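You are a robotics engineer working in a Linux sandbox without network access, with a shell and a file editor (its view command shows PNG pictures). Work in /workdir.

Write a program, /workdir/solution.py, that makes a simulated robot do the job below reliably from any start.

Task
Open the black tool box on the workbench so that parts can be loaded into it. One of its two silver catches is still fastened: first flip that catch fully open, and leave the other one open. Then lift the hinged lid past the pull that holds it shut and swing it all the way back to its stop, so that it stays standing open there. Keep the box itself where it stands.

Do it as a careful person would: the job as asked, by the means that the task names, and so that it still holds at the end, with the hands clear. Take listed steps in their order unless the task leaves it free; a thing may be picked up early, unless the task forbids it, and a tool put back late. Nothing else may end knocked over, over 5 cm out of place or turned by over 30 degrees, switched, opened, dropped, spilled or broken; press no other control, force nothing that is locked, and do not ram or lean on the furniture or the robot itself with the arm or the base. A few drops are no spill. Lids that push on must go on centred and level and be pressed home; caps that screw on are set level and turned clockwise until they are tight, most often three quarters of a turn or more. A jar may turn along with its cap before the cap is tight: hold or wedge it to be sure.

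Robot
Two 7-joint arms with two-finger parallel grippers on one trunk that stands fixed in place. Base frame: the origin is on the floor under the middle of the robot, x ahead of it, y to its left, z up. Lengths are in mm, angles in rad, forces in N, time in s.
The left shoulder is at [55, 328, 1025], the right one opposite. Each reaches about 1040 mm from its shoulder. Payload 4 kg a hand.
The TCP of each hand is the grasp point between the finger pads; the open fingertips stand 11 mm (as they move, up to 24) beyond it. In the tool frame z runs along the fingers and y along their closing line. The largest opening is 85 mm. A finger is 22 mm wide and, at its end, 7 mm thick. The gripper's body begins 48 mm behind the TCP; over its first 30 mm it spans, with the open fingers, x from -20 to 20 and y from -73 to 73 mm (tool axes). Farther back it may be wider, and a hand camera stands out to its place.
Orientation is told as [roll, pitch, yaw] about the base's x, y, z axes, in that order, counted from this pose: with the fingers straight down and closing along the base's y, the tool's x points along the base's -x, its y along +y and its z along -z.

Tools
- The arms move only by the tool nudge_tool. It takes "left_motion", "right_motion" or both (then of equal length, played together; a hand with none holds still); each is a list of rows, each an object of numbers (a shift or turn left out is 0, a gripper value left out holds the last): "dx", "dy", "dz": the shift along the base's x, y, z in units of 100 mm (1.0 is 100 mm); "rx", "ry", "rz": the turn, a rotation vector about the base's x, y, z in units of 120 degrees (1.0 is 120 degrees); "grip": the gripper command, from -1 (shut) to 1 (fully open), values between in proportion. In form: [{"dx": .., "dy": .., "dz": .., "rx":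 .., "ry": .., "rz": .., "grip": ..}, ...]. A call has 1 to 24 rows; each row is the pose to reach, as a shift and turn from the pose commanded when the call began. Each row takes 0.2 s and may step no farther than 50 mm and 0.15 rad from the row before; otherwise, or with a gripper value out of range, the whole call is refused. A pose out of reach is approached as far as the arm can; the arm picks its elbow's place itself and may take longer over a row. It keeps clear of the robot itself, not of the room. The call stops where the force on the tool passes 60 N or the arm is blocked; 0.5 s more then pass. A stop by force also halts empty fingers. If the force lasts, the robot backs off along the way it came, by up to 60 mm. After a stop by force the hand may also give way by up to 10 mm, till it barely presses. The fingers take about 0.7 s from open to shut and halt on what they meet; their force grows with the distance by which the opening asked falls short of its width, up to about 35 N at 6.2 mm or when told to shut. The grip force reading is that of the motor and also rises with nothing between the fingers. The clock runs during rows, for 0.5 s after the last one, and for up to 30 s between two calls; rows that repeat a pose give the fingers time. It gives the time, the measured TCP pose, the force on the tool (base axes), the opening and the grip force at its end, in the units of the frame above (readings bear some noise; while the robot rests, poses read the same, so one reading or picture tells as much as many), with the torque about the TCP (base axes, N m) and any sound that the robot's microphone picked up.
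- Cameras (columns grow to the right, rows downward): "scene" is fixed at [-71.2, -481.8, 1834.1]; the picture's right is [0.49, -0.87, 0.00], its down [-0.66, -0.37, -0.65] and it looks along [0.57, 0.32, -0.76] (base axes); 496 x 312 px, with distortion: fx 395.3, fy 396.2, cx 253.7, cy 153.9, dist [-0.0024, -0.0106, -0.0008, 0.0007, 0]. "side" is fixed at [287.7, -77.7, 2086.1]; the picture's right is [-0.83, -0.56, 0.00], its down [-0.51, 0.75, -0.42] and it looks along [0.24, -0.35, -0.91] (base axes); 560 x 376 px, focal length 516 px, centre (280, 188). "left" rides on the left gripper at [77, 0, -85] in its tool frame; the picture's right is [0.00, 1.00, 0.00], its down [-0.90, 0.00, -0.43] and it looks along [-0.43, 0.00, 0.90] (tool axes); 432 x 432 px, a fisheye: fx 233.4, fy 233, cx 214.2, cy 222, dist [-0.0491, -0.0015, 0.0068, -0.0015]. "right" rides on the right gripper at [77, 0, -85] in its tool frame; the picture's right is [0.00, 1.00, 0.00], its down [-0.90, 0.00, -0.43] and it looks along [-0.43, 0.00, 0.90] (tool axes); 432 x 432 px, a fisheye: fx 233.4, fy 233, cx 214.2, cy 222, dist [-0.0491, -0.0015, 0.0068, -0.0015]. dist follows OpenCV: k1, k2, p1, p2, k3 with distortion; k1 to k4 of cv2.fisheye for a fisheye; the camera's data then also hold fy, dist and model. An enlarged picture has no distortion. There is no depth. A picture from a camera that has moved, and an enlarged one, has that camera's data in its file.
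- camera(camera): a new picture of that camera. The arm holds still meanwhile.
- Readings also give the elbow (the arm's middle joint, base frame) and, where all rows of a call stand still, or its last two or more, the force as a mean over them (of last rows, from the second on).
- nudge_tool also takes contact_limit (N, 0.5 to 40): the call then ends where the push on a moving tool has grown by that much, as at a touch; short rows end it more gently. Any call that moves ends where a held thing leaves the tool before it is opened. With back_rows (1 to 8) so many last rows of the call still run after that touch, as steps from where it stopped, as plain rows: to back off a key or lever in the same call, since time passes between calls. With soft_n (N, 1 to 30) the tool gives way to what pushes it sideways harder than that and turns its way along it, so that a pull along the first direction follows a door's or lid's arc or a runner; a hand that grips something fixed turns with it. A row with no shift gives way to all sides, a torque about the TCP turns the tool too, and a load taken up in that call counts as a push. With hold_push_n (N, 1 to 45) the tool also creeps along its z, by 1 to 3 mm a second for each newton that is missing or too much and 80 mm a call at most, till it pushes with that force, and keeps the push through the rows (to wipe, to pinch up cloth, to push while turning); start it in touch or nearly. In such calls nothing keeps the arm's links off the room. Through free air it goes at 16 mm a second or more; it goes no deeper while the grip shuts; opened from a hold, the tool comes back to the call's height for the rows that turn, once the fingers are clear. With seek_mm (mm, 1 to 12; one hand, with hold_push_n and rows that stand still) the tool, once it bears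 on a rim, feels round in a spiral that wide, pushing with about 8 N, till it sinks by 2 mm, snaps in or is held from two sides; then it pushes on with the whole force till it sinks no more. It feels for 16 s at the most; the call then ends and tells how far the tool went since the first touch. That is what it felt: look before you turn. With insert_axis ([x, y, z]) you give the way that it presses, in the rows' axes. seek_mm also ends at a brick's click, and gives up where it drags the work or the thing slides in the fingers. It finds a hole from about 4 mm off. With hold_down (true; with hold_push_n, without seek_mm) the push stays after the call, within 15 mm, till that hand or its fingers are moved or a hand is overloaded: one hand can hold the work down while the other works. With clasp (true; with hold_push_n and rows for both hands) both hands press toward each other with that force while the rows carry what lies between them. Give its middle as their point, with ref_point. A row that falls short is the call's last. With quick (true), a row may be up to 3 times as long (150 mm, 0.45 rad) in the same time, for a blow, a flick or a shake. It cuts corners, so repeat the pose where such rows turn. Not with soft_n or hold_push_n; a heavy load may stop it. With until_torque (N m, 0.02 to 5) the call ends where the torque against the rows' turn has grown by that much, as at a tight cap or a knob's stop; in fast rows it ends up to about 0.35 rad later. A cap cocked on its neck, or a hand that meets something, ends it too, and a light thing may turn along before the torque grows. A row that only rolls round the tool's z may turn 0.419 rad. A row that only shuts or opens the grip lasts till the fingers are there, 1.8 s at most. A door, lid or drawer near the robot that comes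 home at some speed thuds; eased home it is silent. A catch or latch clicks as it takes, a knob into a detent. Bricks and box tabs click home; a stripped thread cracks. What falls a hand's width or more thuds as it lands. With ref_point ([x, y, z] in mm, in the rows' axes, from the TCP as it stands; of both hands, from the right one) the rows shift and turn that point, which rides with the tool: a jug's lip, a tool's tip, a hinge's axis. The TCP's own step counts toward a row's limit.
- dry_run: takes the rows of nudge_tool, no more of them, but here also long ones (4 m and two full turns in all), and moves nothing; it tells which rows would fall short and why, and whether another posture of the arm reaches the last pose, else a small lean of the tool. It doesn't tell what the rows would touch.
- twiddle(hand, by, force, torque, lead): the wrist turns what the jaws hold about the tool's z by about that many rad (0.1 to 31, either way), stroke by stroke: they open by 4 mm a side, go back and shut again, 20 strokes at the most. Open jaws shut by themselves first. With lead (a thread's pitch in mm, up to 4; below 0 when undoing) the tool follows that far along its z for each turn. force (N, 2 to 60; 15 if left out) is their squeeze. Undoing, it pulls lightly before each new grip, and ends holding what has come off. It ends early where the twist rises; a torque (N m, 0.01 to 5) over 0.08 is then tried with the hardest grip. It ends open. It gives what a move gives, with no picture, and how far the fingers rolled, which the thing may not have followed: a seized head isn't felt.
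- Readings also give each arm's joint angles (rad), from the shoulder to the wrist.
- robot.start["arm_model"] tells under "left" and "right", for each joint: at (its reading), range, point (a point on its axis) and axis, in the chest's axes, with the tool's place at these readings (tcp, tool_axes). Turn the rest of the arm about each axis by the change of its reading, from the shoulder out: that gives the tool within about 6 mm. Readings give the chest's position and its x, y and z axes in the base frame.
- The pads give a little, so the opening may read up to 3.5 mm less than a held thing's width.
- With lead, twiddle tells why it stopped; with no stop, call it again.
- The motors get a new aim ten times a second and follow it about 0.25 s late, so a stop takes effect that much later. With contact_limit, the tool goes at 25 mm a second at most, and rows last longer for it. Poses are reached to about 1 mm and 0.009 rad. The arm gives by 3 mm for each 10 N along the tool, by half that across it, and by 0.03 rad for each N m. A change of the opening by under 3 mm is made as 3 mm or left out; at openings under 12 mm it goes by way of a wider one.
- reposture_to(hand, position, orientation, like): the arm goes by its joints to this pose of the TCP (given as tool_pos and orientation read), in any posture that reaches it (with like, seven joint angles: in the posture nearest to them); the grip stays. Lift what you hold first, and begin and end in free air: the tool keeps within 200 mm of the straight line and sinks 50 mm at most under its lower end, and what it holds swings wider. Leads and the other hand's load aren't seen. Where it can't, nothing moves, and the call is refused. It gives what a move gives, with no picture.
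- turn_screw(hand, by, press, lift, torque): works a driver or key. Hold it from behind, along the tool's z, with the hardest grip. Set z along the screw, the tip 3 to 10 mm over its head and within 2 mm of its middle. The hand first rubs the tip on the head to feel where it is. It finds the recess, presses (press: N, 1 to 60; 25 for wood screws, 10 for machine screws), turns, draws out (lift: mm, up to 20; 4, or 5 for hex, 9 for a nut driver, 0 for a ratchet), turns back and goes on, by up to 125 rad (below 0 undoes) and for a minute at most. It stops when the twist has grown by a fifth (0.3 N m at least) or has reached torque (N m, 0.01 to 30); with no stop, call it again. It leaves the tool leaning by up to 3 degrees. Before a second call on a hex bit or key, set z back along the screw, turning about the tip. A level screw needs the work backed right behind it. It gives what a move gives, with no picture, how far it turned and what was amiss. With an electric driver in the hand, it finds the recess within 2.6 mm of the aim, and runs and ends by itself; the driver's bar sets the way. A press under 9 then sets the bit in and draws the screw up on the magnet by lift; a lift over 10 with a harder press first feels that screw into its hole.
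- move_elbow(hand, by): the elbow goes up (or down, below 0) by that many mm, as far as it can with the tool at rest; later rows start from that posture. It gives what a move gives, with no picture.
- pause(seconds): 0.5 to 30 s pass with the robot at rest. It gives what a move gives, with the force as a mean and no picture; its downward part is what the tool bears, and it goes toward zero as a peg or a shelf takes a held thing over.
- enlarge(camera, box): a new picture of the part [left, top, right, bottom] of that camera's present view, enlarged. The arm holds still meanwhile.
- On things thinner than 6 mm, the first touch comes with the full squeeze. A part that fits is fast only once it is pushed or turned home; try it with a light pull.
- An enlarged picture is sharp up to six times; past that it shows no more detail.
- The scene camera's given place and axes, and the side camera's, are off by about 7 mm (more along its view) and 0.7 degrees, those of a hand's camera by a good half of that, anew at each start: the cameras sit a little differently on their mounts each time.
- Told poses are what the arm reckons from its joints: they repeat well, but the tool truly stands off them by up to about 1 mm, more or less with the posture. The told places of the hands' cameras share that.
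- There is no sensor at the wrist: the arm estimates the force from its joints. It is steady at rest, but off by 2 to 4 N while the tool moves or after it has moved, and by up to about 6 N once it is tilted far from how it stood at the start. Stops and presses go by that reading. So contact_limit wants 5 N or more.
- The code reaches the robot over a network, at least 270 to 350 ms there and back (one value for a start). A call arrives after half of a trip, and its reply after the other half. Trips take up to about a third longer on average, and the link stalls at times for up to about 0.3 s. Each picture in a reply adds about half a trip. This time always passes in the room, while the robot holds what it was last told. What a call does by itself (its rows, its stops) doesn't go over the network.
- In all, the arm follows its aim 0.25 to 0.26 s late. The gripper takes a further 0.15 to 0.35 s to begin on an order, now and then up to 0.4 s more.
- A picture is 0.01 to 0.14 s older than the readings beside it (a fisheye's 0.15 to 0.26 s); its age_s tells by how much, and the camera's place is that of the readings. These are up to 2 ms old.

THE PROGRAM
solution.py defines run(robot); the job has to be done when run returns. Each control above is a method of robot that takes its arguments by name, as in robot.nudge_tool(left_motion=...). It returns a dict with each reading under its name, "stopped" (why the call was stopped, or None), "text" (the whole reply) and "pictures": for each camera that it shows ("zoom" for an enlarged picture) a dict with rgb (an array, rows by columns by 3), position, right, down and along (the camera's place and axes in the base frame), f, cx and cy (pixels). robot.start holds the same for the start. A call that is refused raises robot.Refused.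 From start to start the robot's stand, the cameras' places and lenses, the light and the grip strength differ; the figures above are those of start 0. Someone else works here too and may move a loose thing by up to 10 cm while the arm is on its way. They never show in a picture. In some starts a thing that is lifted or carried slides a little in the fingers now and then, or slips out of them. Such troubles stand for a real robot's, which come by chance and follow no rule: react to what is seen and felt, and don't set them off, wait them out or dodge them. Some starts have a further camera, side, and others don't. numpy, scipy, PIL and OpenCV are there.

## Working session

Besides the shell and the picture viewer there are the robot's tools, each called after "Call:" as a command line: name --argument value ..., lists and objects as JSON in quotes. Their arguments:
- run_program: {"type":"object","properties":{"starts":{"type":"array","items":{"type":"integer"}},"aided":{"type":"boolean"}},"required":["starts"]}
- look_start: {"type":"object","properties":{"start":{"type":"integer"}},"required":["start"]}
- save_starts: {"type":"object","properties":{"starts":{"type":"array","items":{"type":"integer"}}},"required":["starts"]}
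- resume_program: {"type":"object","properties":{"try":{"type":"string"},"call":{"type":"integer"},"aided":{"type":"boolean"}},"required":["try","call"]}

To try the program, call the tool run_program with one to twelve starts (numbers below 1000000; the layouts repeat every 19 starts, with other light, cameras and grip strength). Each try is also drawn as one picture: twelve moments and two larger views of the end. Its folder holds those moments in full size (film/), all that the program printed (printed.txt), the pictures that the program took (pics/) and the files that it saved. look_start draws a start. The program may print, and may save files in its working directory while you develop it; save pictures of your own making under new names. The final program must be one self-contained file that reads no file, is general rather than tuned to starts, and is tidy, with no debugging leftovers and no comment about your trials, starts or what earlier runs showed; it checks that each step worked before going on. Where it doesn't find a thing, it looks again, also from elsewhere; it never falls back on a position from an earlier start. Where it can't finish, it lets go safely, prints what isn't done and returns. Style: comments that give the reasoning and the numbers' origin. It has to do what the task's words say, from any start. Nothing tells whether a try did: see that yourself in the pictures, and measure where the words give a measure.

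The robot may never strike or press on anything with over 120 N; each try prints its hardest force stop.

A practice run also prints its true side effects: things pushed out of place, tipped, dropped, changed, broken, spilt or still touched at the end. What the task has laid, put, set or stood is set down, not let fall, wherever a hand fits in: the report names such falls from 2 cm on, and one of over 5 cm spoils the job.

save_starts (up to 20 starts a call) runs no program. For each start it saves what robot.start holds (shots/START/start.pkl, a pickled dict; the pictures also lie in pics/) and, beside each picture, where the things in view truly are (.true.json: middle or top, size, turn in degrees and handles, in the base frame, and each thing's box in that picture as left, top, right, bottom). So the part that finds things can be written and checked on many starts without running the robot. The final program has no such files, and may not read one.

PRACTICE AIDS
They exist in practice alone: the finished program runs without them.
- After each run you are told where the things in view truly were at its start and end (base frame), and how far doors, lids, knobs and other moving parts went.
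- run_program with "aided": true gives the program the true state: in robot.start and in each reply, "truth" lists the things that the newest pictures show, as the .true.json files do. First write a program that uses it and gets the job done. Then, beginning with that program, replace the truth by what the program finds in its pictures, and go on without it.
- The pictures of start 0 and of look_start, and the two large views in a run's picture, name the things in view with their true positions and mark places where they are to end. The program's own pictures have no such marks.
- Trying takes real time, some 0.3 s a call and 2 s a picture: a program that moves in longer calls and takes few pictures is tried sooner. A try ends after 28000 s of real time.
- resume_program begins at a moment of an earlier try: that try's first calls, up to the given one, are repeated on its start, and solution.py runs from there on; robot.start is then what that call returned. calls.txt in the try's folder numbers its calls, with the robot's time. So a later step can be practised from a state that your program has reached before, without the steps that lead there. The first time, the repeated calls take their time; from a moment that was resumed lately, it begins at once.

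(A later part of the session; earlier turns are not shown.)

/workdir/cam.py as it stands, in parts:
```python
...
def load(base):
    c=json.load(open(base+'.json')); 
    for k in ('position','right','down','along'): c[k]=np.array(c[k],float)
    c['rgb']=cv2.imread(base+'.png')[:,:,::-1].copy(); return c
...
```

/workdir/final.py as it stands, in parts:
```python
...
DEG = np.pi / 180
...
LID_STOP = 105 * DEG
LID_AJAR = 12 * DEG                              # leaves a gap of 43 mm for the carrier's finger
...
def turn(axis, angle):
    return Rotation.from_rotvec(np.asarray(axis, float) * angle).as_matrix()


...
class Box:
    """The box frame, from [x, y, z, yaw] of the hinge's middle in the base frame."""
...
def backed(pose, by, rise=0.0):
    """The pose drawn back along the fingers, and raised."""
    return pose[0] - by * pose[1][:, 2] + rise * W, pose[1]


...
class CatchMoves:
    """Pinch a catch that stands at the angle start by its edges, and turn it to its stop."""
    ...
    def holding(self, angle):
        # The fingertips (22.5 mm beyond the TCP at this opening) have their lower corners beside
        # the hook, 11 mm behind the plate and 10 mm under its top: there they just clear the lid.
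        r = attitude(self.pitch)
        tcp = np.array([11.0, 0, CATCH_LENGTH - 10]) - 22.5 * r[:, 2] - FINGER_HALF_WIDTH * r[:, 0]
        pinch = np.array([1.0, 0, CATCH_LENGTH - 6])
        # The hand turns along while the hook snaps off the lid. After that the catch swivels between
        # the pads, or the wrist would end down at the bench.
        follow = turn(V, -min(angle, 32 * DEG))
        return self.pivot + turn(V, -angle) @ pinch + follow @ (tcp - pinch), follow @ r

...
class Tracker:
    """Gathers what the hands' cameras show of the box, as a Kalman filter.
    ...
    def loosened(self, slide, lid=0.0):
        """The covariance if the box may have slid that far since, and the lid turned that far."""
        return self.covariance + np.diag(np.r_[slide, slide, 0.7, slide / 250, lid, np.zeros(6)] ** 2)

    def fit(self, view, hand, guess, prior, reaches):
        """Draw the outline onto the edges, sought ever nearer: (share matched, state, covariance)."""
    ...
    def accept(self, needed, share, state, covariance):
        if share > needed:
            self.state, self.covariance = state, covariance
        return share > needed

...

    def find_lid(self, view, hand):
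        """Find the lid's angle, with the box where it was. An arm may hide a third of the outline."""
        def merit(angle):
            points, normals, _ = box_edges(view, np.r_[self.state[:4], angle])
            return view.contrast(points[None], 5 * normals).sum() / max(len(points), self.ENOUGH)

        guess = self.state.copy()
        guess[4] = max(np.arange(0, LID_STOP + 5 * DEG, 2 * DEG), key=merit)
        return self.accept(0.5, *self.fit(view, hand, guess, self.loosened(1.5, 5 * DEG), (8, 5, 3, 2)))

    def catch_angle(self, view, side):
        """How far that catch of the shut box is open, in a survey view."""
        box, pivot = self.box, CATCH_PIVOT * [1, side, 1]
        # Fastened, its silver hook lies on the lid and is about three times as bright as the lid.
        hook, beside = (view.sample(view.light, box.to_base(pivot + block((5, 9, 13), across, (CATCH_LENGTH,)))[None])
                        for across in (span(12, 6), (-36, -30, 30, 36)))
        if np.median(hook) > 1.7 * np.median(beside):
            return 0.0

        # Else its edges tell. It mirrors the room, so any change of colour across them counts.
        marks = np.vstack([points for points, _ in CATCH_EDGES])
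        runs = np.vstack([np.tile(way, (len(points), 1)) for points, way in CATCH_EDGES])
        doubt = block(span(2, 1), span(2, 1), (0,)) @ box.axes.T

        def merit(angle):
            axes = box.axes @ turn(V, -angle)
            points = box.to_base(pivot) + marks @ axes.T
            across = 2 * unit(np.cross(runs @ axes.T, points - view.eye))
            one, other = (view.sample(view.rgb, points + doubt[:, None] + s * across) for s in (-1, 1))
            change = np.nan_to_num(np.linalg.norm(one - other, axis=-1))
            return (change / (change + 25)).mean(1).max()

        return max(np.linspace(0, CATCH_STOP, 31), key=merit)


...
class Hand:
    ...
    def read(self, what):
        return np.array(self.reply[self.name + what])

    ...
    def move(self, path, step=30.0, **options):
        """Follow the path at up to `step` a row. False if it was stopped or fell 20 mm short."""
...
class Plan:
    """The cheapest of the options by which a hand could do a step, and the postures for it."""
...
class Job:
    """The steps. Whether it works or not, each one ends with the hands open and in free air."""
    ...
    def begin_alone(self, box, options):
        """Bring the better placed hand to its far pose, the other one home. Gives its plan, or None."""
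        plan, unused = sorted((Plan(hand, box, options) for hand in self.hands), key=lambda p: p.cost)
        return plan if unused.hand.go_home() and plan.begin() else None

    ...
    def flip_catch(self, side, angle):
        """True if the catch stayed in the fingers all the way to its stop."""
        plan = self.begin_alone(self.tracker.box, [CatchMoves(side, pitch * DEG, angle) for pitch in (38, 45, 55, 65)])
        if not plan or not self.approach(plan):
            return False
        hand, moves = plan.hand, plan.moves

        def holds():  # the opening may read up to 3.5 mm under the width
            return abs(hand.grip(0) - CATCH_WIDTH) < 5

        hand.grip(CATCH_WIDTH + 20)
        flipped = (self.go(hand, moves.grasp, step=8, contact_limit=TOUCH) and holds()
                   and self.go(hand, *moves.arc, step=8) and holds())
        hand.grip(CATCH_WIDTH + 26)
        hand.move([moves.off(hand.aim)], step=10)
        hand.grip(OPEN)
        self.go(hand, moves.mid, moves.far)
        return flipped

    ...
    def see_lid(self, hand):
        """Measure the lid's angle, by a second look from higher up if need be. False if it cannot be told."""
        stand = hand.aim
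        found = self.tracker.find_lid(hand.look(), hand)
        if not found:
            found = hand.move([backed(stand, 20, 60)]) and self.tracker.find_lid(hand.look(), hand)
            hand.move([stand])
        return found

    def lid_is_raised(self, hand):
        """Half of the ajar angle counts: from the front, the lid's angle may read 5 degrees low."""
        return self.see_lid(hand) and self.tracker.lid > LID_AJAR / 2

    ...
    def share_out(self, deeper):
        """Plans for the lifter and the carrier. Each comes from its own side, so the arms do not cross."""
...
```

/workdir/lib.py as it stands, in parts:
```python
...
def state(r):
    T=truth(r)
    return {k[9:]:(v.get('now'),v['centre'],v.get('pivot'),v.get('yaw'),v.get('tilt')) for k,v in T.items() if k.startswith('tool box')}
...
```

Call:
run_program --starts '[1]' --aided true

```text
start 1: the program ran to its end; ended at 20 s after 15 calls; force stops 0; side effects: none; picture: runs/017_start1/film.png
truly, at the start (base frame, mm): tool box right catch middle [821.0, -58.0, 953.0], turned to -0.0 degrees (shut 0.0, open 90.0); tool box lid middle [820.0, 98.0, 970.0], turned to -0.0 degrees (shut 0.0, open 105.0); drill direction switch middle [437.0, 304.0, 964.0], slid to 4.0 (shut -4.0, open 4.0); cordless drill middle [439.0, 312.0, 936.0], turned 45.0 degrees; drill trigger middle [454.0, 327.0, 952.0], slid to -0.0 (shut 0.0, open 9.0); drill chuck middle [507.0, 380.0, 996.0], turned to -0.0 degrees (shut 0.0, open 360.0)
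truly, at the end (base frame, mm): tool box right catch middle [821.0, -58.0, 953.0], turned to -0.0 degrees (shut 0.0, open 90.0); tool box lid middle [820.0, 98.0, 970.0], turned to -0.0 degrees (shut 0.0, open 105.0); cordless drill middle [439.0, 312.0, 936.0], turned 45.0 degrees; drill trigger middle [454.0, 327.0, 952.0], slid to -0.0 (shut 0.0, open 9.0); drill chuck middle [507.0, 380.0, 996.0], turned to -0.0 degrees (shut 0.0, open 360.0); short video lamp button middle [588.0, -565.0, 1506.0], slid to -0.0 (shut 0.0, open 3.0)
truly, parts that move: tool box right catch turns from 0 (shut) to 90 (open) degrees: -0 at the start, -0 to -0 on the way, -0 at the end; tool box lid turns from 0 (shut) to 105 (open) degrees: -0 at the start, -0 to -0 on the way, -0 at the end; drill direction switch slides from -4 (shut) to 4 (open) mm: 4 at the start, 4 to 4 on the way, 4 at the end; drill trigger slides from 0 (shut) to 9 (open) mm: -0 at the start, -0 to -0 on the way, -0 at the end; drill chuck turns from 0 (shut) to 360 (open) degrees: -0 at the start, -0 to -0 on the way, -0 at the end; short video lamp button slides from 0 (shut) to 3 (open) mm: -0 at the start, -0 to -0 on the way, -0 at the end
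direct
   [-0.7 -0.8 -1.   2.1  1.3  1.  -1.7] it found no way there; nothing moved
half
  ok [-1.705 -0.796 -1.321  0.911  0.244  2.047 -1.838] 14.7
   [-0.7 -0.8 -1.   2.1  1.3  1.  -1.7] it found no way there; nothing moved
   [-1.3 -1.3 -0.5  2.1 -0.5  0.4 -0.1] it found no way there; nothing moved
   [-0.1 -0.3 -1.   2.1 -1.6 -1.7  1.3] it found no way there; nothing moved
   None it found no way there; nothing moved
direct
   [-2.2 -1.4 -0.3  0.8 -0.6  1.7 -0.6] it found no way there; nothing moved
half
   [-1.9 -1.1 -0.8  0.8 -0.2  1.8 -1.2] it found no way there; nothing moved
   None it found no way there; nothing moved
   [-2.2 -1.4 -0.3  0.8 -0.6  1.7 -0.6] it found no way there; nothing moved
   [-1.9 -1.1 -1.4  0.7  0.5  1.6 -1.1] it found no way there; nothing moved
   [-2.5 -1.4  0.7  0.8 -1.5  2.  -0.4] it found no way there; nothing moved
   None it found no way there; nothing moved
```

```bash
cd /workdir && ls runs/017_start1/pics; cat clr.py; cat shots/0/pics/000_scene.true.json | head -80
```

```text
000_left.json
000_left.png
000_right.json
000_right.png
000_scene.json
000_scene.png
000_side.json
000_side.png
008_right.json
008_right.png
017_right.json
017_right.png
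import pickle,sys
exec(open('final.py').read())
np.set_printoptions(precision=0,suppress=True,linewidth=200)
for path in sys.argv[1:]:
    s=int(path.split('start')[-1])%19
    st=pickle.load(open(f'shots/{s}/start.pkl','rb'))
    box=Box([706,-460,928,0] if s in(0,3,6) else [895,174,928,45*DEG] if s in (1,4,7,9,11,13,15,17) else [931,209,928,45*DEG])
    lamp=box.to_base(np.array([-786,-422,0.])); drill=box.to_base(np.array([[-225,420,-128],[-225,420,100],[-110,420,70.],[-290,420,70]]))
    J=pickle.load(open(path+'/joints.pkl','rb')); print(path,'lamp',lamp[:2])
    for name in SIDE:
        k=Kinematics(st,name); q=[(j,t) for n,j,t in J if n==name]
        for (a,t0),(b,t1) in zip(q,q[1:]):
            tcp,r,pts,ax=k.forward(np.linspace(a,b,20))
            chain=np.concatenate([np.linspace(pts[:,1],pts[:,3],8),np.linspace(pts[:,3],pts[:,5],8),np.linspace(pts[:,5],tcp,8)]).reshape(-1,3)
            d=np.linalg.norm(chain[:,:2]-lamp[:2],axis=1); i=d.argmin()
            dd=np.linalg.norm(chain[:,None]-np.vstack([np.linspace(drill[0],drill[1],6),np.linspace(drill[2],drill[3],6)]),axis=2).min()
            if d[i]<400 or dd<170: print(name,t0,t1,'lamp axis',round(d[i]),'at',chain[i],'drill',round(dd))
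{"time_s": 0.0, "things": [{"name": "tool box right catch", "centre": [489.0, -572.0, 953.0], "handles": [[482.0, -572.0, 951.0]], "moves": "turns", "axis": [0.0, -1.0, 0.0], "pivot": [489.0, -572.0, 900.0], "now": -0.0, "shut_open": [0.0, 90.0], "box": [382, 226, 411, 257]}, {"name": "tool box lid", "centre": [599.0, -460.0, 970.0], "handles": [[493.0, -460.0, 934.0]], "moves": "turns", "axis": [0.0, 1.0, 0.0], "pivot": [706.0, -460.0, 928.0], "now": -0.0, "shut_open": [0.0, 105.0], "box": [303, 141, 452, 259]}, {"name": "glue bottle cap", "centre": [410.0, 350.0, 960.0], "size": [32.0, 32.0, 42.0], "yaw": 90.0, "tilt": 0, "foot_top_z": [939.0, 981.0], "box": [85, 124, 97, 138]}, {"name": "wood glue bottle", "centre": [410.0, 350.0, 875.0], "size": [54.0, 54.0, 150.0], "yaw": 90.0, "tilt": 0, "foot_top_z": [800.0, 950.0], "box": [86, 133, 113, 167]}, {"name": "wood scrap", "centre": [454.0, 228.0, 808.0], "size": [20.0, 16.0, 8.0], "yaw": 150.0, "tilt": 0, "foot_top_z": [804.0, 812.0]}, {"name": "steel parts dish", "centre": [470.0, 215.0, 816.0], "size": [116.0, 113.0, 31.0], "yaw": 180.0, "tilt": 0, "foot_top_z": [800.0, 831.0]}, {"name": "wood scrap", "centre": [488.0, 227.0, 808.0], "size": [26.0, 14.0, 8.0], "yaw": -160.0, "tilt": 0, "foot_top_z": [804.0, 812.0]}, {"name": "wood scrap", "centre": [455.0, 200.0, 808.0], "size": [22.0, 12.0, 8.0], "yaw": -175.0, "tilt": 0, "foot_top_z": [804.0, 812.0]}, {"name": "glue dish", "centre": [540.0, 330.0, 813.0], "size": [80.0, 78.0, 27.0], "yaw": 180.0, "tilt": 0, "foot_top_z": [800.0, 827.0], "box": [122, 126, 145, 146]}, {"name": "wood scrap", "centre": [484.0, 199.0, 809.0], "size": [18.0, 12.0, 10.0], "yaw": -105.0, "tilt": 0, "foot_top_z": [804.0, 814.0]}, {"name": "hand brush", "centre": [525.0, 100.0, 839.0], "size":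 [284.0, 36.0, 78.0], "yaw": 180.0, "tilt": 0, "foot_top_z": [800.0, 878.0], "handles": [[610.0, 100.0, 863.0]], "box": [154, 177, 175, 192]}, {"name": "tool box left catch", "centre": [436.0, -348.0, 901.0], "handles": [[438.0, -348.0, 893.0]], "moves": "turns", "axis": [0.0, -1.0, 0.0], "pivot": [489.0, -348.0, 900.0], "now": 90.0, "shut_open": [0.0, 90.0], "box": [290, 212, 314, 245]}, {"name": "glue cup", "centre": [615.0, 370.0, 825.0], "size": [64.0, 62.0, 50.0], "yaw": 180.0, "tilt": 0, "foot_top_z": [800.0, 850.0], "box": [128, 106, 146, 127]}, {"name": "drill direction switch", "centre": [474.0, -44.0, 964.0], "moves": "slides", "axis": [0.0, -1.0, 0.0], "now": 4.0, "shut_open": [-4.0, 4.0]}, {"name": "cordless drill", "centre": [481.0, -40.0, 936.0], "size": [146.0, 72.0, 179.0], "yaw": 0.0, "tilt": 180, "foot_top_z": [846.0, 1025.0], "box": [191, 167, 232, 201]}, {"name": "drill trigger", "centre": [502.0, -40.0, 952.0], "moves": "slides", "axis": [-1.0, 0.0, 0.0], "now": -0.0, "shut_open": [0.0, 9.0]}]}
```

View /workdir/runs/017_start1/film.png

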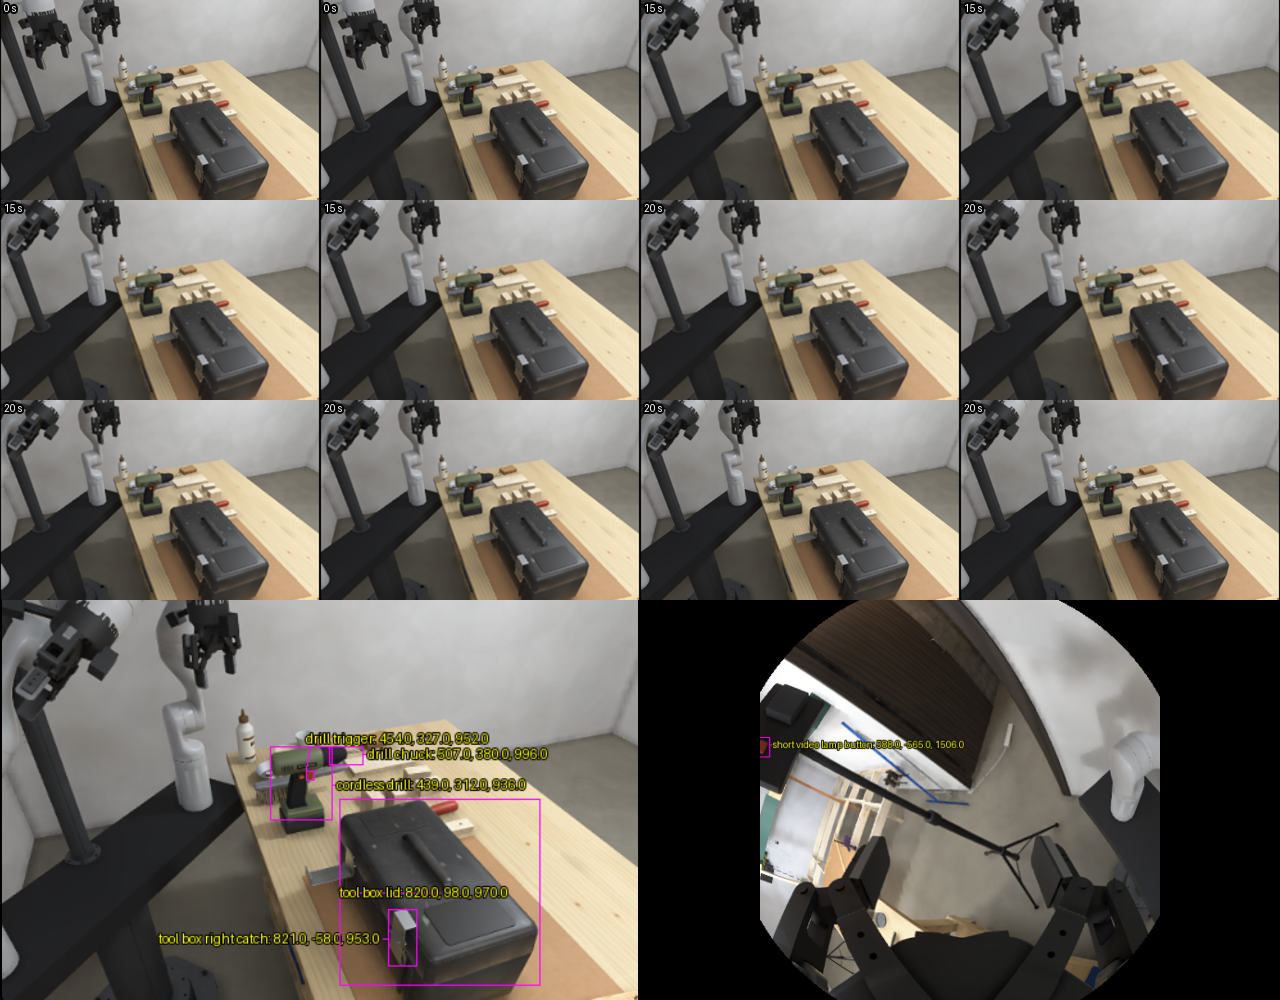

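```bash
cd /workdir && python3 - <<'EOF'
from PIL import Image
import json
im=Image.open('runs/017_start1/pics/008_right.png').resize((864,864),Image.LANCZOS); im.save('/tmp/l.png')
print(json.load(open('runs/017_start1/pics/008_right.json')))
import glob
for f in glob.glob('shots/*/pics/*.true.json'):
    for t in json.load(open(f))['things']:
        if 'lamp' in t['name']: print(f,t)
EOF
```

```text
{'position': [290.7, -183.4, 1428.1], 'right': [-0.7448, 0.3367, -0.5761], 'down': [0.6057, 0.7035, -0.3719], 'along': [0.2801, -0.6259, -0.7278], 'f': 233.4, 'cx': 214.2, 'cy': 222.0, 'fy': 233.0, 'dist': [-0.0491, -0.0015, 0.0068, -0.0015], 'model': 'fisheye', 'age_s': 0.206}
```

View /tmp/l.png

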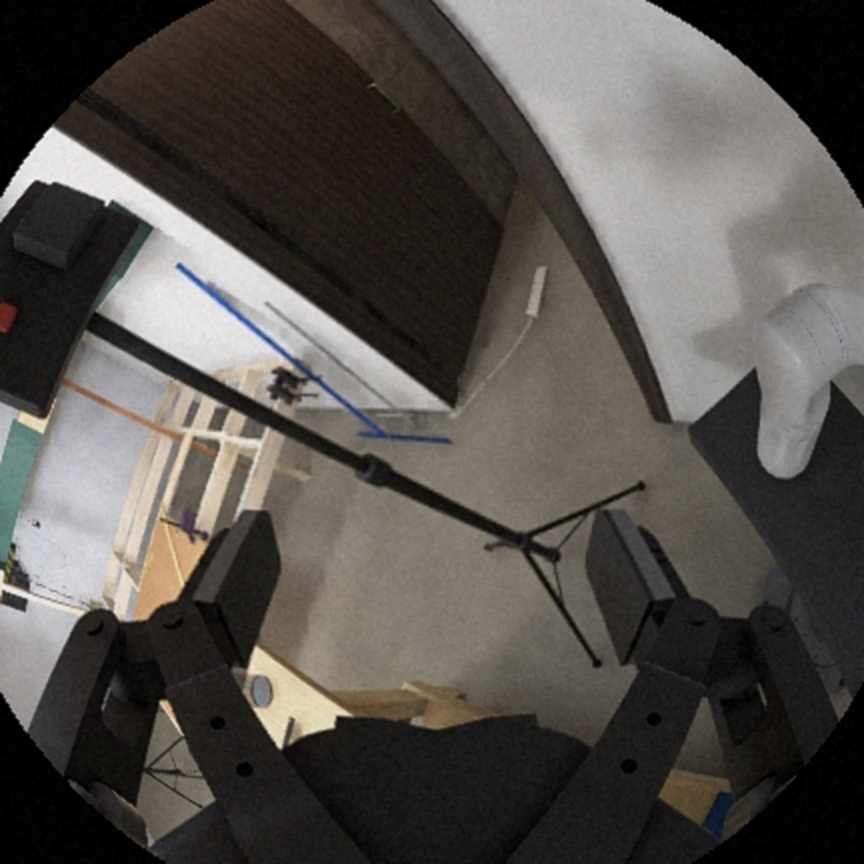

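```bash
cd /workdir && python3 - <<'EOF'
import json,cv2,numpy as np
c=json.load(open('runs/017_start1/pics/008_right.json'))
K=np.array([[c['f'],0,c['cx']],[0,c['fy'],c['cy']],[0,0,1]]);A=np.column_stack([c['right'],c['down'],c['along']]);e=np.array(c['position'])
def ray(u,v):
    p=cv2.fisheye.undistortPoints(np.array([[[u/2,v/2]]]),K,np.array(c['dist']))[0,0]; d=A@np.r_[p,1]; return d/np.linalg.norm(d)
d=ray(556,556); print('pole low bearing',d, e+d*(-1300/d[2]))
for nm,uv in dict(poletop=(90,322),c1=(44,415),c2=(148,225),btn=(5,318),top=(45,182),clamp=(375,470)).items():
    d=ray(*uv); print(nm,[np.round(e+d*t).tolist() for t in (450,500,550,600,650,700)])
EOF
```

```text
pole low bearing [ 0.20441642 -0.32736095 -0.92252303] [ 578.7593048  -644.71015129  128.1       ]
poletop [[538.0, -559.0, 1413.0], [565.0, -601.0, 1412.0], [593.0, -643.0, 1410.0], [620.0, -684.0, 1408.0], [648.0, -726.0, 1407.0], [675.0, -768.0, 1405.0]]
c1 [[610.0, -500.0, 1418.0], [646.0, -535.0, 1417.0], [681.0, -571.0, 1416.0], [717.0, -606.0, 1415.0], [752.0, -641.0, 1413.0], [788.0, -676.0, 1412.0]]
c2 [[448.0, -605.0, 1414.0], [465.0, -652.0, 1412.0], [483.0, -699.0, 1411.0], [500.0, -745.0, 1409.0], [517.0, -792.0, 1408.0], [535.0, -839.0, 1406.0]]
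btn [[563.0, -535.0, 1496.0], [594.0, -574.0, 1504.0], [624.0, -613.0, 1512.0], [654.0, -652.0, 1519.0], [684.0, -691.0, 1527.0], [715.0, -730.0, 1534.0]]
top [[460.0, -587.0, 1531.0], [479.0, -632.0, 1543.0], [498.0, -677.0, 1554.0], [516.0, -722.0, 1565.0], [535.0, -767.0, 1577.0], [554.0, -812.0, 1588.0]]
clamp [[469.0, -462.0, 1124.0], [489.0, -493.0, 1090.0], [509.0, -524.0, 1056.0], [529.0, -555.0, 1022.0], [549.0, -586.0, 988.0], [568.0, -617.0, 954.0]]
```

```bash
cd /workdir && python3 - <<'EOF'
import re
s=open('final.py').read()
old=s[s.index('    def find_lid(self'):s.index('    def catch_angle(self')]
new='''    def find_lid(self, view, hand):
        """Find the lid's angle, by a fit from every fifth degree. An arm may hide a third of the outline."""
        prior = self.loosened(3, 5 * DEG)
        fits = [self.fit(view, hand, np.r_[self.state[:4], angle, self.state[5:]], prior, (8, 5, 3, 2))
                for angle in np.linspace(0, LID_STOP, 22)]
        return self.accept(0.5, *max(fits, key=lambda entry: entry[0]))

'''
s=s.replace(old,new)
s=s.replace('''        """Half of the ajar angle counts: from the front, the lid's angle may read 5 degrees low."""
        return self.see_lid(hand) and self.tracker.lid > LID_AJAR / 2''','''        """Half of the ajar angle counts: from the front, the lid's angle shows to about 4 degrees only."""
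        return self.see_lid(hand) and self.tracker.lid > LID_AJAR / 2''')
s=s.replace("hand.move([backed(stand, 20, 60)])","hand.move([backed(stand, 0, 60)])")
open('final.py','w').write(s)
EOF
awk 'length>115{print FILENAME":"FNR": "length}' final.py
cat > feas.py <<'EOF'
import pickle,sys
exec(open('final.py').read())
class R: pass
for s,base in ((0,[706,-460,928,0]),(1,[895,174,928,45*DEG])):
    st=pickle.load(open(f'shots/{s}/start.pkl','rb')); r=R(); r.start=st
    job=Job(r)
    print('start',s)
    for du in (-90,-45,0,45,90):
        o=''
        for dv in (-90,-45,0,45,90):
            p=np.array(base,float); p[:3]+=turn(W,p[3])@[du,dv,0]
            b=Box(p)
            c=min(Plan(h,b,[CatchMoves(-1,pi*DEG,0) for pi in (38,45,55,65)]).cost for h in job.hands)
            job.tracker=Tracker(p); a,bb=job.share_out(0)
            o+=f' | {c:5.1f} {a.cost:5.1f} {bb.cost:5.1f}'
        print(f'{du:4d}',o,flush=True)
EOF
timeout 570 python3 feas.py
```

```text
final.py:251: 118
final.py:331: 121
final.py:525: 118
final.py:629: 116
final.py:695: 116
final.py:772: 119
final.py:891: 117
start 0
 -90  |   3.0   4.6   3.0 |   4.0   3.2   3.2 |   6.1   2.7   3.4 |   inf   2.4   4.0 |   inf   2.4   5.4
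 -45  |   3.1   5.0   2.8 |   4.2   3.3   2.8 |   5.8   2.8   3.1 |   inf   2.4   3.6 |   inf   2.4   4.7
   0  |   3.1   6.4   2.7 |   3.7   3.5   2.7 |   5.1   2.9   2.9 |   inf   2.4   3.3 |   inf   2.4   4.1
  45  |   2.8  12.5   3.0 |   3.1   3.8   3.0 |   4.3   3.0   3.0 |   6.3   2.5   3.3 |   inf   2.4   3.8
  90  |   2.5   inf   3.1 |   2.7   4.5   3.1 |   3.5   3.2   3.1 |   4.8   2.7   3.2 |   inf   2.4   3.5
start 1
 -90  |   2.4   1.7   4.8 |   2.4   1.6   4.3 |   2.6   1.7   4.0 |   2.2   1.8   3.6 |   2.2   1.7   3.3
 -45  |   2.9   1.7   5.2 |   2.4   1.6   4.4 |   2.5   1.6   3.7 |   2.4   1.7   3.5 |   2.2   1.6   3.2
   0  |   2.9   1.7   5.3 |   3.0   1.6   4.0 |   2.7   1.5   3.8 |   2.3   1.6   3.5 |   2.0   1.7   3.1
  45  |   3.5   1.8   5.6 |   3.2   1.7   4.3 |   3.1   1.7   3.5 |   2.8   1.6   3.3 |   2.2   1.6   3.2
  90  |   7.0   2.0   5.9 |   3.7   1.9   4.2 |   3.6   1.8   3.6 |   3.0   1.7   3.5 |   2.6   1.7   3.2
```

```bash
cd /workdir && cat > feas2.py <<'EOF'
import pickle,sys
exec(open('final.py').read())
class R: pass
for s,base in ((0,[706,-460,928,0]),):
    st=pickle.load(open(f'shots/{s}/start.pkl','rb')); r=R(); r.start=st
    job=Job(r)
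    for du in (-90,0,45):
        for dv in (-45,0,20,45,90):
            p=np.array(base,float); p[:3]+=turn(W,p[3])@[du,dv,0]
            b=Box(p)
            print(du,dv,[round(min(Plan(h,b,[CatchMoves(-1,pi*DEG,0)]).cost for h in job.hands),1) for pi in (38,45,55,65,75,85)],flush=True)
EOF
timeout 570 python3 feas2.py
```

```text
-90 -45 [np.float64(4.7), np.float64(4.7), np.float64(4.8), np.float64(4.0), np.float64(3.5), np.float64(3.0)]
-90 0 [np.float64(6.7), np.float64(6.6), np.float64(6.8), np.float64(6.1), np.float64(5.0), np.float64(3.9)]
-90 20 [inf, inf, inf, inf, np.float64(5.9), np.float64(4.5)]
-90 45 [inf, inf, inf, inf, inf, np.float64(5.5)]
-90 90 [inf, inf, inf, inf, inf, inf]
0 -45 [np.float64(4.8), np.float64(4.7), np.float64(4.8), np.float64(3.7), np.float64(2.9), np.float64(3.8)]
0 0 [np.float64(6.8), np.float64(6.9), np.float64(6.4), np.float64(5.1), np.float64(3.9), np.float64(3.6)]
0 20 [inf, inf, inf, np.float64(6.1), np.float64(4.6), np.float64(3.5)]
0 45 [inf, inf, inf, inf, np.float64(5.6), np.float64(4.0)]
0 90 [inf, inf, inf, inf, inf, np.float64(5.2)]
45 -45 [np.float64(4.7), np.float64(4.7), np.float64(4.2), np.float64(3.1), np.float64(2.7), np.float64(4.9)]
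45 0 [np.float64(6.5), np.float64(6.6), np.float64(5.5), np.float64(4.3), np.float64(3.4), np.float64(4.2)]
45 20 [inf, inf, np.float64(6.5), np.float64(5.0), np.float64(3.8), np.float64(4.0)]
45 45 [inf, inf, inf, np.float64(6.3), np.float64(4.5), np.float64(3.9)]
45 90 [inf, inf, inf, inf, np.float64(6.2), np.float64(4.2)]
```

```bash
cd /workdir && cat truth_tail.py showlog.py && cp final.py final_v2.py && python3 - <<'EOF'
s=open('final.py').read()
s=s.replace('''        plan = self.begin_alone(self.tracker.box, [CatchMoves(side, pitch * DEG, angle) for pitch in (38, 45, 55, 65)])
''','''        # The nearer the catch is to the shoulder, the more steeply the fingers have to come down on it.
        options = [CatchMoves(side, pitch * DEG, angle) for pitch in (38, 45, 55, 65, 80)]
        plan = self.begin_alone(self.tracker.box, options)
''')
s=s.replace("have their lower corners beside","have their foremost corners beside")
open('final.py','w').write(s)
EOF
cat final.py truth_tail.py > solution.py
```

```text
import pickle
JOINTS = []
def _things(r):
    t = r.get('truth') or []
    if isinstance(t, dict): t = t.get('things', t)
    return {x['name']: x for x in t}
def _state(r):
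    T = _things(r)
    return {k: (T[n]['now'], T[n].get('pivot')) for k, n in (('C', 'tool box right catch'), ('L', 'tool box lid')) if n in T}
def _rec(s, r, *a, **k):
    JOINTS.append((s.name, s.read('_joint angles'), s.reply['time_s'])); pickle.dump(JOINTS, open('joints.pkl', 'wb'))
    return '      TRUTH %s' % _state(s.reply)
_wrap(Hand, 'move', _rec); _wrap(Hand, 'grip', _rec); _wrap(Hand, 'take_posture', _rec)
import re,sys
for p in sys.argv[1:]:
    print('==',p); out=[]
    for l in open(p+'/log.txt').read().split('\n'):
        if 'TRUTH' in l:
            m=re.search(r"'L': \(([-\d.]+), (\[.*?\])",l)
            if out and m and not l.startswith('take'): out[-1]+=' L=%s %s'%m.groups()
        else: out.append(l[:200])
    last=None
    for o in out:
        if o.startswith(('move','grip')):
            k=re.search(r'L=(\S+)',o); k=round(float(k.group(1))) if k else last
            if k==last and 'False' not in o and o.count('[]')+o.startswith('grip'): continue
            last=k; o=re.sub(r'\[[^\]]*\] off \[[^\]]*\]','',o,count=1)
        if o.startswith('accept find_box True'): continue
        print(o)
```

Call:
run_program --starts '[0,3,6]' --aided true

```text
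start 0: the program crashed; ended at 0 s after 0 calls; force stops 0; side effects: none; picture: runs/018_start0/film.png
truly, at the start (base frame, mm): tool box right catch middle [489.0, -572.0, 953.0], turned to -0.0 degrees (shut 0.0, open 90.0); tool box lid middle [599.0, -460.0, 970.0], turned to -0.0 degrees (shut 0.0, open 105.0); glue bottle cap middle [410.0, 350.0, 960.0], turned 90.0 degrees; wood glue bottle middle [410.0, 350.0, 875.0], turned 90.0 degrees; wood scrap middle [454.0, 228.0, 808.0], turned 150.0 degrees; steel parts dish middle [470.0, 215.0, 816.0], turned 180.0 degrees; wood scrap middle [488.0, 227.0, 808.0], turned -160.0 degrees; wood scrap middle [455.0, 200.0, 808.0], turned -175.0 degrees; glue dish middle [540.0, 330.0, 813.0], turned 180.0 degrees; wood scrap middle [484.0, 199.0, 809.0], turned -105.0 degrees; hand brush middle [525.0, 100.0, 839.0], turned 180.0 degrees; tool box left catch middle [436.0, -348.0, 901.0], turned to 90.0 degrees (shut 0.0, open 90.0); glue cup middle [615.0, 370.0, 825.0], turned 180.0 degrees; drill direction switch middle [474.0, -44.0, 964.0], slid to 4.0 (shut -4.0, open 4.0); cordless drill middle [481.0, -40.0, 936.0], turned 0.0 degrees; drill trigger middle [502.0, -40.0, 952.0], slid to -0.0 (shut 0.0, open 9.0)
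truly, at the end (base frame, mm): tool box right catch middle [489.0, -572.0, 953.0], turned to -0.0 degrees (shut 0.0, open 90.0); tool box lid middle [599.0, -460.0, 970.0], turned to -0.0 degrees (shut 0.0, open 105.0); glue bottle cap middle [410.0, 350.0, 960.0], turned 90.0 degrees; wood glue bottle middle [410.0, 350.0, 875.0], turned 90.0 degrees; wood scrap middle [454.0, 228.0, 808.0], turned 150.0 degrees; steel parts dish middle [470.0, 215.0, 816.0], turned 180.0 degrees; wood scrap middle [488.0, 227.0, 808.0], turned -160.0 degrees; wood scrap middle [455.0, 200.0, 808.0], turned -175.0 degrees; glue dish middle [540.0, 330.0, 813.0], turned 180.0 degrees; wood scrap middle [484.0, 199.0, 809.0], turned -105.0 degrees; hand brush middle [525.0, 100.0, 839.0], turned 180.0 degrees; tool box left catch middle [436.0, -348.0, 901.0], turned to 90.0 degrees (shut 0.0, open 90.0); glue cup middle [615.0, 370.0, 825.0], turned 180.0 degrees; drill direction switch middle [474.0, -44.0, 964.0], slid to 4.0 (shut -4.0, open 4.0); cordless drill middle [481.0, -40.0, 936.0], turned 0.0 degrees; drill trigger middle [502.0, -40.0, 952.0], slid to -0.0 (shut 0.0, open 9.0)
truly, parts that move: tool box right catch turns from 0 (shut) to 90 (open) degrees: -0 at the start, -0 to -0 on the way, -0 at the end; tool box lid turns from 0 (shut) to 105 (open) degrees: -0 at the start, -0 to -0 on the way, -0 at the end; tool box left catch turns from 0 (shut) to 90 (open) degrees: 90 at the start, 90 to 90 on the way, 90 at the end; drill direction switch slides from -4 (shut) to 4 (open) mm: 4 at the start, 4 to 4 on the way, 4 at the end; drill trigger slides from 0 (shut) to 9 (open) mm: -0 at the start, -0 to -0 on the way, -0 at the end
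Traceback (most recent call last):
  File "solution.py", line 950, in <module>
    _wrap(Hand, 'move', _rec); _wrap(Hand, 'grip', _rec); _wrap(Hand, 'take_posture', _rec)
    ^^^^^
NameError: name '_wrap' is not defined

start 3: the program crashed; ended at 0 s after 0 calls; force stops 0; side effects: none; picture: runs/018_start3/film.png
truly, at the start (base frame, mm): tool box right catch middle [489.0, -572.0, 953.0], turned to -0.0 degrees (shut 0.0, open 90.0); tool box lid middle [599.0, -460.0, 970.0], turned to -0.0 degrees (shut 0.0, open 105.0); glue bottle cap middle [410.0, 350.0, 960.0], turned 90.0 degrees; wood glue bottle middle [410.0, 350.0, 875.0], turned 90.0 degrees; wood scrap middle [454.0, 228.0, 808.0], turned 150.0 degrees; steel parts dish middle [470.0, 215.0, 816.0], turned 180.0 degrees; wood scrap middle [488.0, 227.0, 808.0], turned -160.0 degrees; wood scrap middle [455.0, 200.0, 808.0], turned -175.0 degrees; glue dish middle [540.0, 330.0, 813.0], turned 180.0 degrees; wood scrap middle [484.0, 199.0, 809.0], turned -105.0 degrees; tool box left catch middle [436.0, -348.0, 901.0], turned to 90.0 degrees (shut 0.0, open 90.0); hand brush middle [525.0, 100.0, 839.0], turned 180.0 degrees; glue cup middle [615.0, 370.0, 825.0], turned 180.0 degrees; drill direction switch middle [474.0, -44.0, 964.0], slid to 4.0 (shut -4.0, open 4.0); cordless drill middle [481.0, -40.0, 936.0], turned 0.0 degrees; drill trigger middle [502.0, -40.0, 952.0], slid to -0.0 (shut 0.0, open 9.0)
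truly, at the end (base frame, mm): tool box right catch middle [489.0, -572.0, 953.0], turned to -0.0 degrees (shut 0.0, open 90.0); tool box lid middle [599.0, -460.0, 970.0], turned to -0.0 degrees (shut 0.0, open 105.0); glue bottle cap middle [410.0, 350.0, 960.0], turned 90.0 degrees; wood glue bottle middle [410.0, 350.0, 875.0], turned 90.0 degrees; wood scrap middle [454.0, 228.0, 808.0], turned 150.0 degrees; steel parts dish middle [470.0, 215.0, 816.0], turned 180.0 degrees; wood scrap middle [488.0, 227.0, 808.0], turned -160.0 degrees; wood scrap middle [455.0, 200.0, 808.0], turned -175.0 degrees; glue dish middle [540.0, 330.0, 813.0], turned 180.0 degrees; wood scrap middle [484.0, 199.0, 809.0], turned -105.0 degrees; tool box left catch middle [436.0, -348.0, 901.0], turned to 90.0 degrees (shut 0.0, open 90.0); hand brush middle [525.0, 100.0, 839.0], turned 180.0 degrees; glue cup middle [615.0, 370.0, 825.0], turned 180.0 degrees; drill direction switch middle [474.0, -44.0, 964.0], slid to 4.0 (shut -4.0, open 4.0); cordless drill middle [481.0, -40.0, 936.0], turned 0.0 degrees; drill trigger middle [502.0, -40.0, 952.0], slid to -0.0 (shut 0.0, open 9.0)
truly, parts that move: tool box right catch turns from 0 (shut) to 90 (open) degrees: -0 at the start, -0 to -0 on the way, -0 at the end; tool box lid turns from 0 (shut) to 105 (open) degrees: -0 at the start, -0 to -0 on the way, -0 at the end; tool box left catch turns from 0 (shut) to 90 (open) degrees: 90 at the start, 90 to 90 on the way, 90 at the end; drill direction switch slides from -4 (shut) to 4 (open) mm: 4 at the start, 4 to 4 on the way, 4 at the end; drill trigger slides from 0 (shut) to 9 (open) mm: -0 at the start, -0 to -0 on the way, -0 at the end
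Traceback (most recent call last):
  File "solution.py", line 950, in <module>
    _wrap(Hand, 'move', _rec); _wrap(Hand, 'grip', _rec); _wrap(Hand, 'take_posture', _rec)
    ^^^^^
NameError: name '_wrap' is not defined

start 6: the program crashed; ended at 0 s after 0 calls; force stops 0; side effects: none; picture: runs/018_start6/film.png
truly, at the start (base frame, mm): tool box right catch middle [489.0, -572.0, 953.0], turned to -0.0 degrees (shut 0.0, open 90.0); tool box lid middle [599.0, -460.0, 970.0], turned to -0.0 degrees (shut 0.0, open 105.0); glue bottle cap middle [410.0, 350.0, 960.0], turned 90.0 degrees; wood glue bottle middle [410.0, 350.0, 875.0], turned 90.0 degrees; wood scrap middle [454.0, 228.0, 808.0], turned 150.0 degrees; steel parts dish middle [470.0, 215.0, 816.0], turned 180.0 degrees; wood scrap middle [488.0, 227.0, 808.0], turned -160.0 degrees; wood scrap middle [455.0, 200.0, 808.0], turned -175.0 degrees; glue dish middle [540.0, 330.0, 813.0], turned 180.0 degrees; wood scrap middle [484.0, 199.0, 809.0], turned -105.0 degrees; tool box left catch middle [436.0, -348.0, 901.0], turned to 90.0 degrees (shut 0.0, open 90.0); hand brush middle [525.0, 100.0, 839.0], turned 180.0 degrees; glue cup middle [615.0, 370.0, 825.0], turned 180.0 degrees; drill direction switch middle [474.0, -44.0, 964.0], slid to 4.0 (shut -4.0, open 4.0); cordless drill middle [481.0, -40.0, 936.0], turned 0.0 degrees; drill trigger middle [502.0, -40.0, 952.0], slid to -0.0 (shut 0.0, open 9.0)
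truly, at the end (base frame, mm): tool box right catch middle [489.0, -572.0, 953.0], turned to -0.0 degrees (shut 0.0, open 90.0); tool box lid middle [599.0, -460.0, 970.0], turned to -0.0 degrees (shut 0.0, open 105.0); glue bottle cap middle [410.0, 350.0, 960.0], turned 90.0 degrees; wood glue bottle middle [410.0, 350.0, 875.0], turned 90.0 degrees; wood scrap middle [454.0, 228.0, 808.0], turned 150.0 degrees; steel parts dish middle [470.0, 215.0, 816.0], turned 180.0 degrees; wood scrap middle [488.0, 227.0, 808.0], turned -160.0 degrees; wood scrap middle [455.0, 200.0, 808.0], turned -175.0 degrees; glue dish middle [540.0, 330.0, 813.0], turned 180.0 degrees; wood scrap middle [484.0, 199.0, 809.0], turned -105.0 degrees; tool box left catch middle [436.0, -348.0, 901.0], turned to 90.0 degrees (shut 0.0, open 90.0); hand brush middle [525.0, 100.0, 839.0], turned 180.0 degrees; glue cup middle [615.0, 370.0, 825.0], turned 180.0 degrees; drill direction switch middle [474.0, -44.0, 964.0], slid to 4.0 (shut -4.0, open 4.0); cordless drill middle [481.0, -40.0, 936.0], turned 0.0 degrees; drill trigger middle [502.0, -40.0, 952.0], slid to -0.0 (shut 0.0, open 9.0)
truly, parts that move: tool box right catch turns from 0 (shut) to 90 (open) degrees: -0 at the start, -0 to -0 on the way, -0 at the end; tool box lid turns from 0 (shut) to 105 (open) degrees: -0 at the start, -0 to -0 on the way, -0 at the end; tool box left catch turns from 0 (shut) to 90 (open) degrees: 90 at the start, 90 to 90 on the way, 90 at the end; drill direction switch slides from -4 (shut) to 4 (open) mm: 4 at the start, 4 to 4 on the way, 4 at the end; drill trigger slides from 0 (shut) to 9 (open) mm: -0 at the start, -0 to -0 on the way, -0 at the end
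Traceback (most recent call last):
  File "solution.py", line 950, in <module>
    _wrap(Hand, 'move', _rec); _wrap(Hand, 'grip', _rec); _wrap(Hand, 'take_posture', _rec)
    ^^^^^
NameError: name '_wrap' is not defined
```

```bash
cd /workdir && cat log_tail.py; cat final.py log_tail.py truth_tail.py > solution.py; python3 -c "exec(open('solution.py').read())" && echo ok
```

```text
import sys as _sys
LOG = open('log.txt', 'w')
def _log(*a):
    print(*a, file=LOG, flush=True)
def _wrap(cls, name, show):
    f = getattr(cls, name)
    def g(self, *a, **k):
        r = f(self, *a, **k)
        _log(name, show(self, r, *a, **k))
        return r
    setattr(cls, name, g)
np.set_printoptions(precision=1, suppress=True, linewidth=200)
_wrap(Tracker, 'accept', lambda s, r, n, sh, st, c: f"{_sys._getframe(2).f_code.co_name} {r} {sh:.2f} {st[:3]} yaw {st[3]/DEG:.1f} lid {st[4]/DEG:.1f}")
_wrap(Tracker, 'catch_angle', lambda s, r, v, side: f"{side} {r/DEG:.0f}")
_wrap(Hand, 'grip', lambda s, r, g: f"{s.name} {g} -> {r} t={s.reply['time_s']}")
_wrap(Hand, 'move', lambda s, r, path, **k: f"{s.name} {r} {s.pose()[0]} off {s.pose()[0]-path[-1][0] if len(path) else ''} F {s.read('_force')} {s.reply.get('stopped')} {[l for l in s.reply.get('text','').split(chr(10)) if 'sound' in l or 'hear' in l]}")
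_wrap(Plan, 'begin', lambda s, r: f"{s.hand.name} {type(s.moves).__name__} {r} cost {s.cost:.1f} n={len(s.postures)}")
_sr = search_room
def search_room(v):
    r = _sr(v); _log('search_room', len(v), round(float(r[0]), 2), r[1]); return r
ok
```

Call:
run_program --starts '[0,6]' --aided true

```text
start 0: the program ran to its end; ended at 179 s after 61 calls; force stops 0; side effects: none; picture: runs/019_start0/film.png
truly, at the start (base frame, mm): tool box right catch middle [489.0, -572.0, 953.0], turned to -0.0 degrees (shut 0.0, open 90.0); tool box lid middle [599.0, -460.0, 970.0], turned to -0.0 degrees (shut 0.0, open 105.0); glue bottle cap middle [410.0, 350.0, 960.0], turned 90.0 degrees; wood glue bottle middle [410.0, 350.0, 875.0], turned 90.0 degrees; wood scrap middle [454.0, 228.0, 808.0], turned 150.0 degrees; steel parts dish middle [470.0, 215.0, 816.0], turned 180.0 degrees; wood scrap middle [488.0, 227.0, 808.0], turned -160.0 degrees; wood scrap middle [455.0, 200.0, 808.0], turned -175.0 degrees; glue dish middle [540.0, 330.0, 813.0], turned 180.0 degrees; wood scrap middle [484.0, 199.0, 809.0], turned -105.0 degrees; hand brush middle [525.0, 100.0, 839.0], turned 180.0 degrees; tool box left catch middle [436.0, -348.0, 901.0], turned to 90.0 degrees (shut 0.0, open 90.0); glue cup middle [615.0, 370.0, 825.0], turned 180.0 degrees; drill direction switch middle [474.0, -44.0, 964.0], slid to 4.0 (shut -4.0, open 4.0); cordless drill middle [481.0, -40.0, 936.0], turned 0.0 degrees; drill trigger middle [502.0, -40.0, 952.0], slid to -0.0 (shut 0.0, open 9.0)
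truly, at the end (base frame, mm): tool box right catch middle [436.0, -573.0, 901.0], turned to 90.0 degrees (shut 0.0, open 90.0); tool box lid middle [774.0, -461.0, 1020.0], turned to 105.0 degrees (shut 0.0, open 105.0); tool box left catch middle [436.0, -349.0, 901.0], turned to 90.0 degrees (shut 0.0, open 90.0); drill direction switch middle [474.0, -44.0, 964.0], slid to 4.0 (shut -4.0, open 4.0); cordless drill middle [481.0, -40.0, 936.0], turned 0.0 degrees; drill trigger middle [502.0, -40.0, 952.0], slid to -0.0 (shut 0.0, open 9.0); drill chuck middle [577.0, -40.0, 996.0], turned to -0.0 degrees (shut 0.0, open 360.0); drill battery middle [480.0, -40.0, 823.0], turned 0.0 degrees; hand brush middle [525.0, 100.0, 839.0], turned 180.0 degrees; tool box middle [600.0, -461.0, 865.0], turned -90.0 degrees
truly, parts that move: tool box right catch turns from 0 (shut) to 90 (open) degrees: -0 at the start, -0 to 90 on the way, 90 at the end; tool box lid turns from 0 (shut) to 105 (open) degrees: -0 at the start, -0 to 105 on the way, 105 at the end; tool box left catch turns from 0 (shut) to 90 (open) degrees: 90 at the start, 90 to 90 on the way, 90 at the end; drill direction switch slides from -4 (shut) to 4 (open) mm: 4 at the start, 4 to 4 on the way, 4 at the end; drill trigger slides from 0 (shut) to 9 (open) mm: -0 at the start, -0 to -0 on the way, -0 at the end; spare bar clamp release tab turns from 0 (shut) to 18 (open) degrees: -0 at the start, -0 to -0 on the way, -0 at the end; drill chuck turns from 0 (shut) to 360 (open) degrees: -0 at the start, -0 to -0 on the way, -0 at the end
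Done: both catches are open and the lid stands at 105 degrees.

start 6: the program ran to its end; ended at 172 s after 61 calls; force stops 0; side effects: none; picture: runs/019_start6/film.png
truly, at the start (base frame, mm): tool box right catch middle [489.0, -572.0, 953.0], turned to -0.0 degrees (shut 0.0, open 90.0); tool box lid middle [599.0, -460.0, 970.0], turned to -0.0 degrees (shut 0.0, open 105.0); glue bottle cap middle [410.0, 350.0, 960.0], turned 90.0 degrees; wood glue bottle middle [410.0, 350.0, 875.0], turned 90.0 degrees; wood scrap middle [454.0, 228.0, 808.0], turned 150.0 degrees; steel parts dish middle [470.0, 215.0, 816.0], turned 180.0 degrees; wood scrap middle [488.0, 227.0, 808.0], turned -160.0 degrees; wood scrap middle [455.0, 200.0, 808.0], turned -175.0 degrees; glue dish middle [540.0, 330.0, 813.0], turned 180.0 degrees; wood scrap middle [484.0, 199.0, 809.0], turned -105.0 degrees; tool box left catch middle [436.0, -348.0, 901.0], turned to 90.0 degrees (shut 0.0, open 90.0); hand brush middle [525.0, 100.0, 839.0], turned 180.0 degrees; glue cup middle [615.0, 370.0, 825.0], turned 180.0 degrees; drill direction switch middle [474.0, -44.0, 964.0], slid to 4.0 (shut -4.0, open 4.0); cordless drill middle [481.0, -40.0, 936.0], turned 0.0 degrees; drill trigger middle [502.0, -40.0, 952.0], slid to -0.0 (shut 0.0, open 9.0)
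truly, at the end (base frame, mm): tool box right catch middle [436.0, -572.0, 901.0], turned to 90.0 degrees (shut 0.0, open 90.0); tool box lid middle [775.0, -460.0, 1020.0], turned to 105.0 degrees (shut 0.0, open 105.0); tool box left catch middle [437.0, -348.0, 901.0], turned to 90.0 degrees (shut 0.0, open 90.0); drill direction switch middle [474.0, -44.0, 964.0], slid to 4.0 (shut -4.0, open 4.0); cordless drill middle [481.0, -40.0, 936.0], turned 0.0 degrees; drill trigger middle [502.0, -40.0, 952.0], slid to -0.0 (shut 0.0, open 9.0); drill chuck middle [577.0, -40.0, 996.0], turned to -0.0 degrees (shut 0.0, open 360.0); drill battery middle [480.0, -40.0, 823.0], turned 0.0 degrees; hand brush middle [525.0, 100.0, 839.0], turned 180.0 degrees; tool box middle [600.0, -460.0, 865.0], turned -90.0 degrees
truly, parts that move: tool box right catch turns from 0 (shut) to 90 (open) degrees: -0 at the start, -0 to 90 on the way, 90 at the end; tool box lid turns from 0 (shut) to 105 (open) degrees: -0 at the start, -0 to 105 on the way, 105 at the end; tool box left catch turns from 0 (shut) to 90 (open) degrees: 90 at the start, 90 to 90 on the way, 90 at the end; drill direction switch slides from -4 (shut) to 4 (open) mm: 4 at the start, 4 to 4 on the way, 4 at the end; drill trigger slides from 0 (shut) to 9 (open) mm: -0 at the start, -0 to -0 on the way, -0 at the end; spare bar clamp release tab turns from 0 (shut) to 18 (open) degrees: -0 at the start, -0 to -0 on the way, -0 at the end; drill chuck turns from 0 (shut) to 360 (open) degrees: -0 at the start, -0 to -0 on the way, -0 at the end
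Done: both catches are open and the lid stands at 105 degrees.
```

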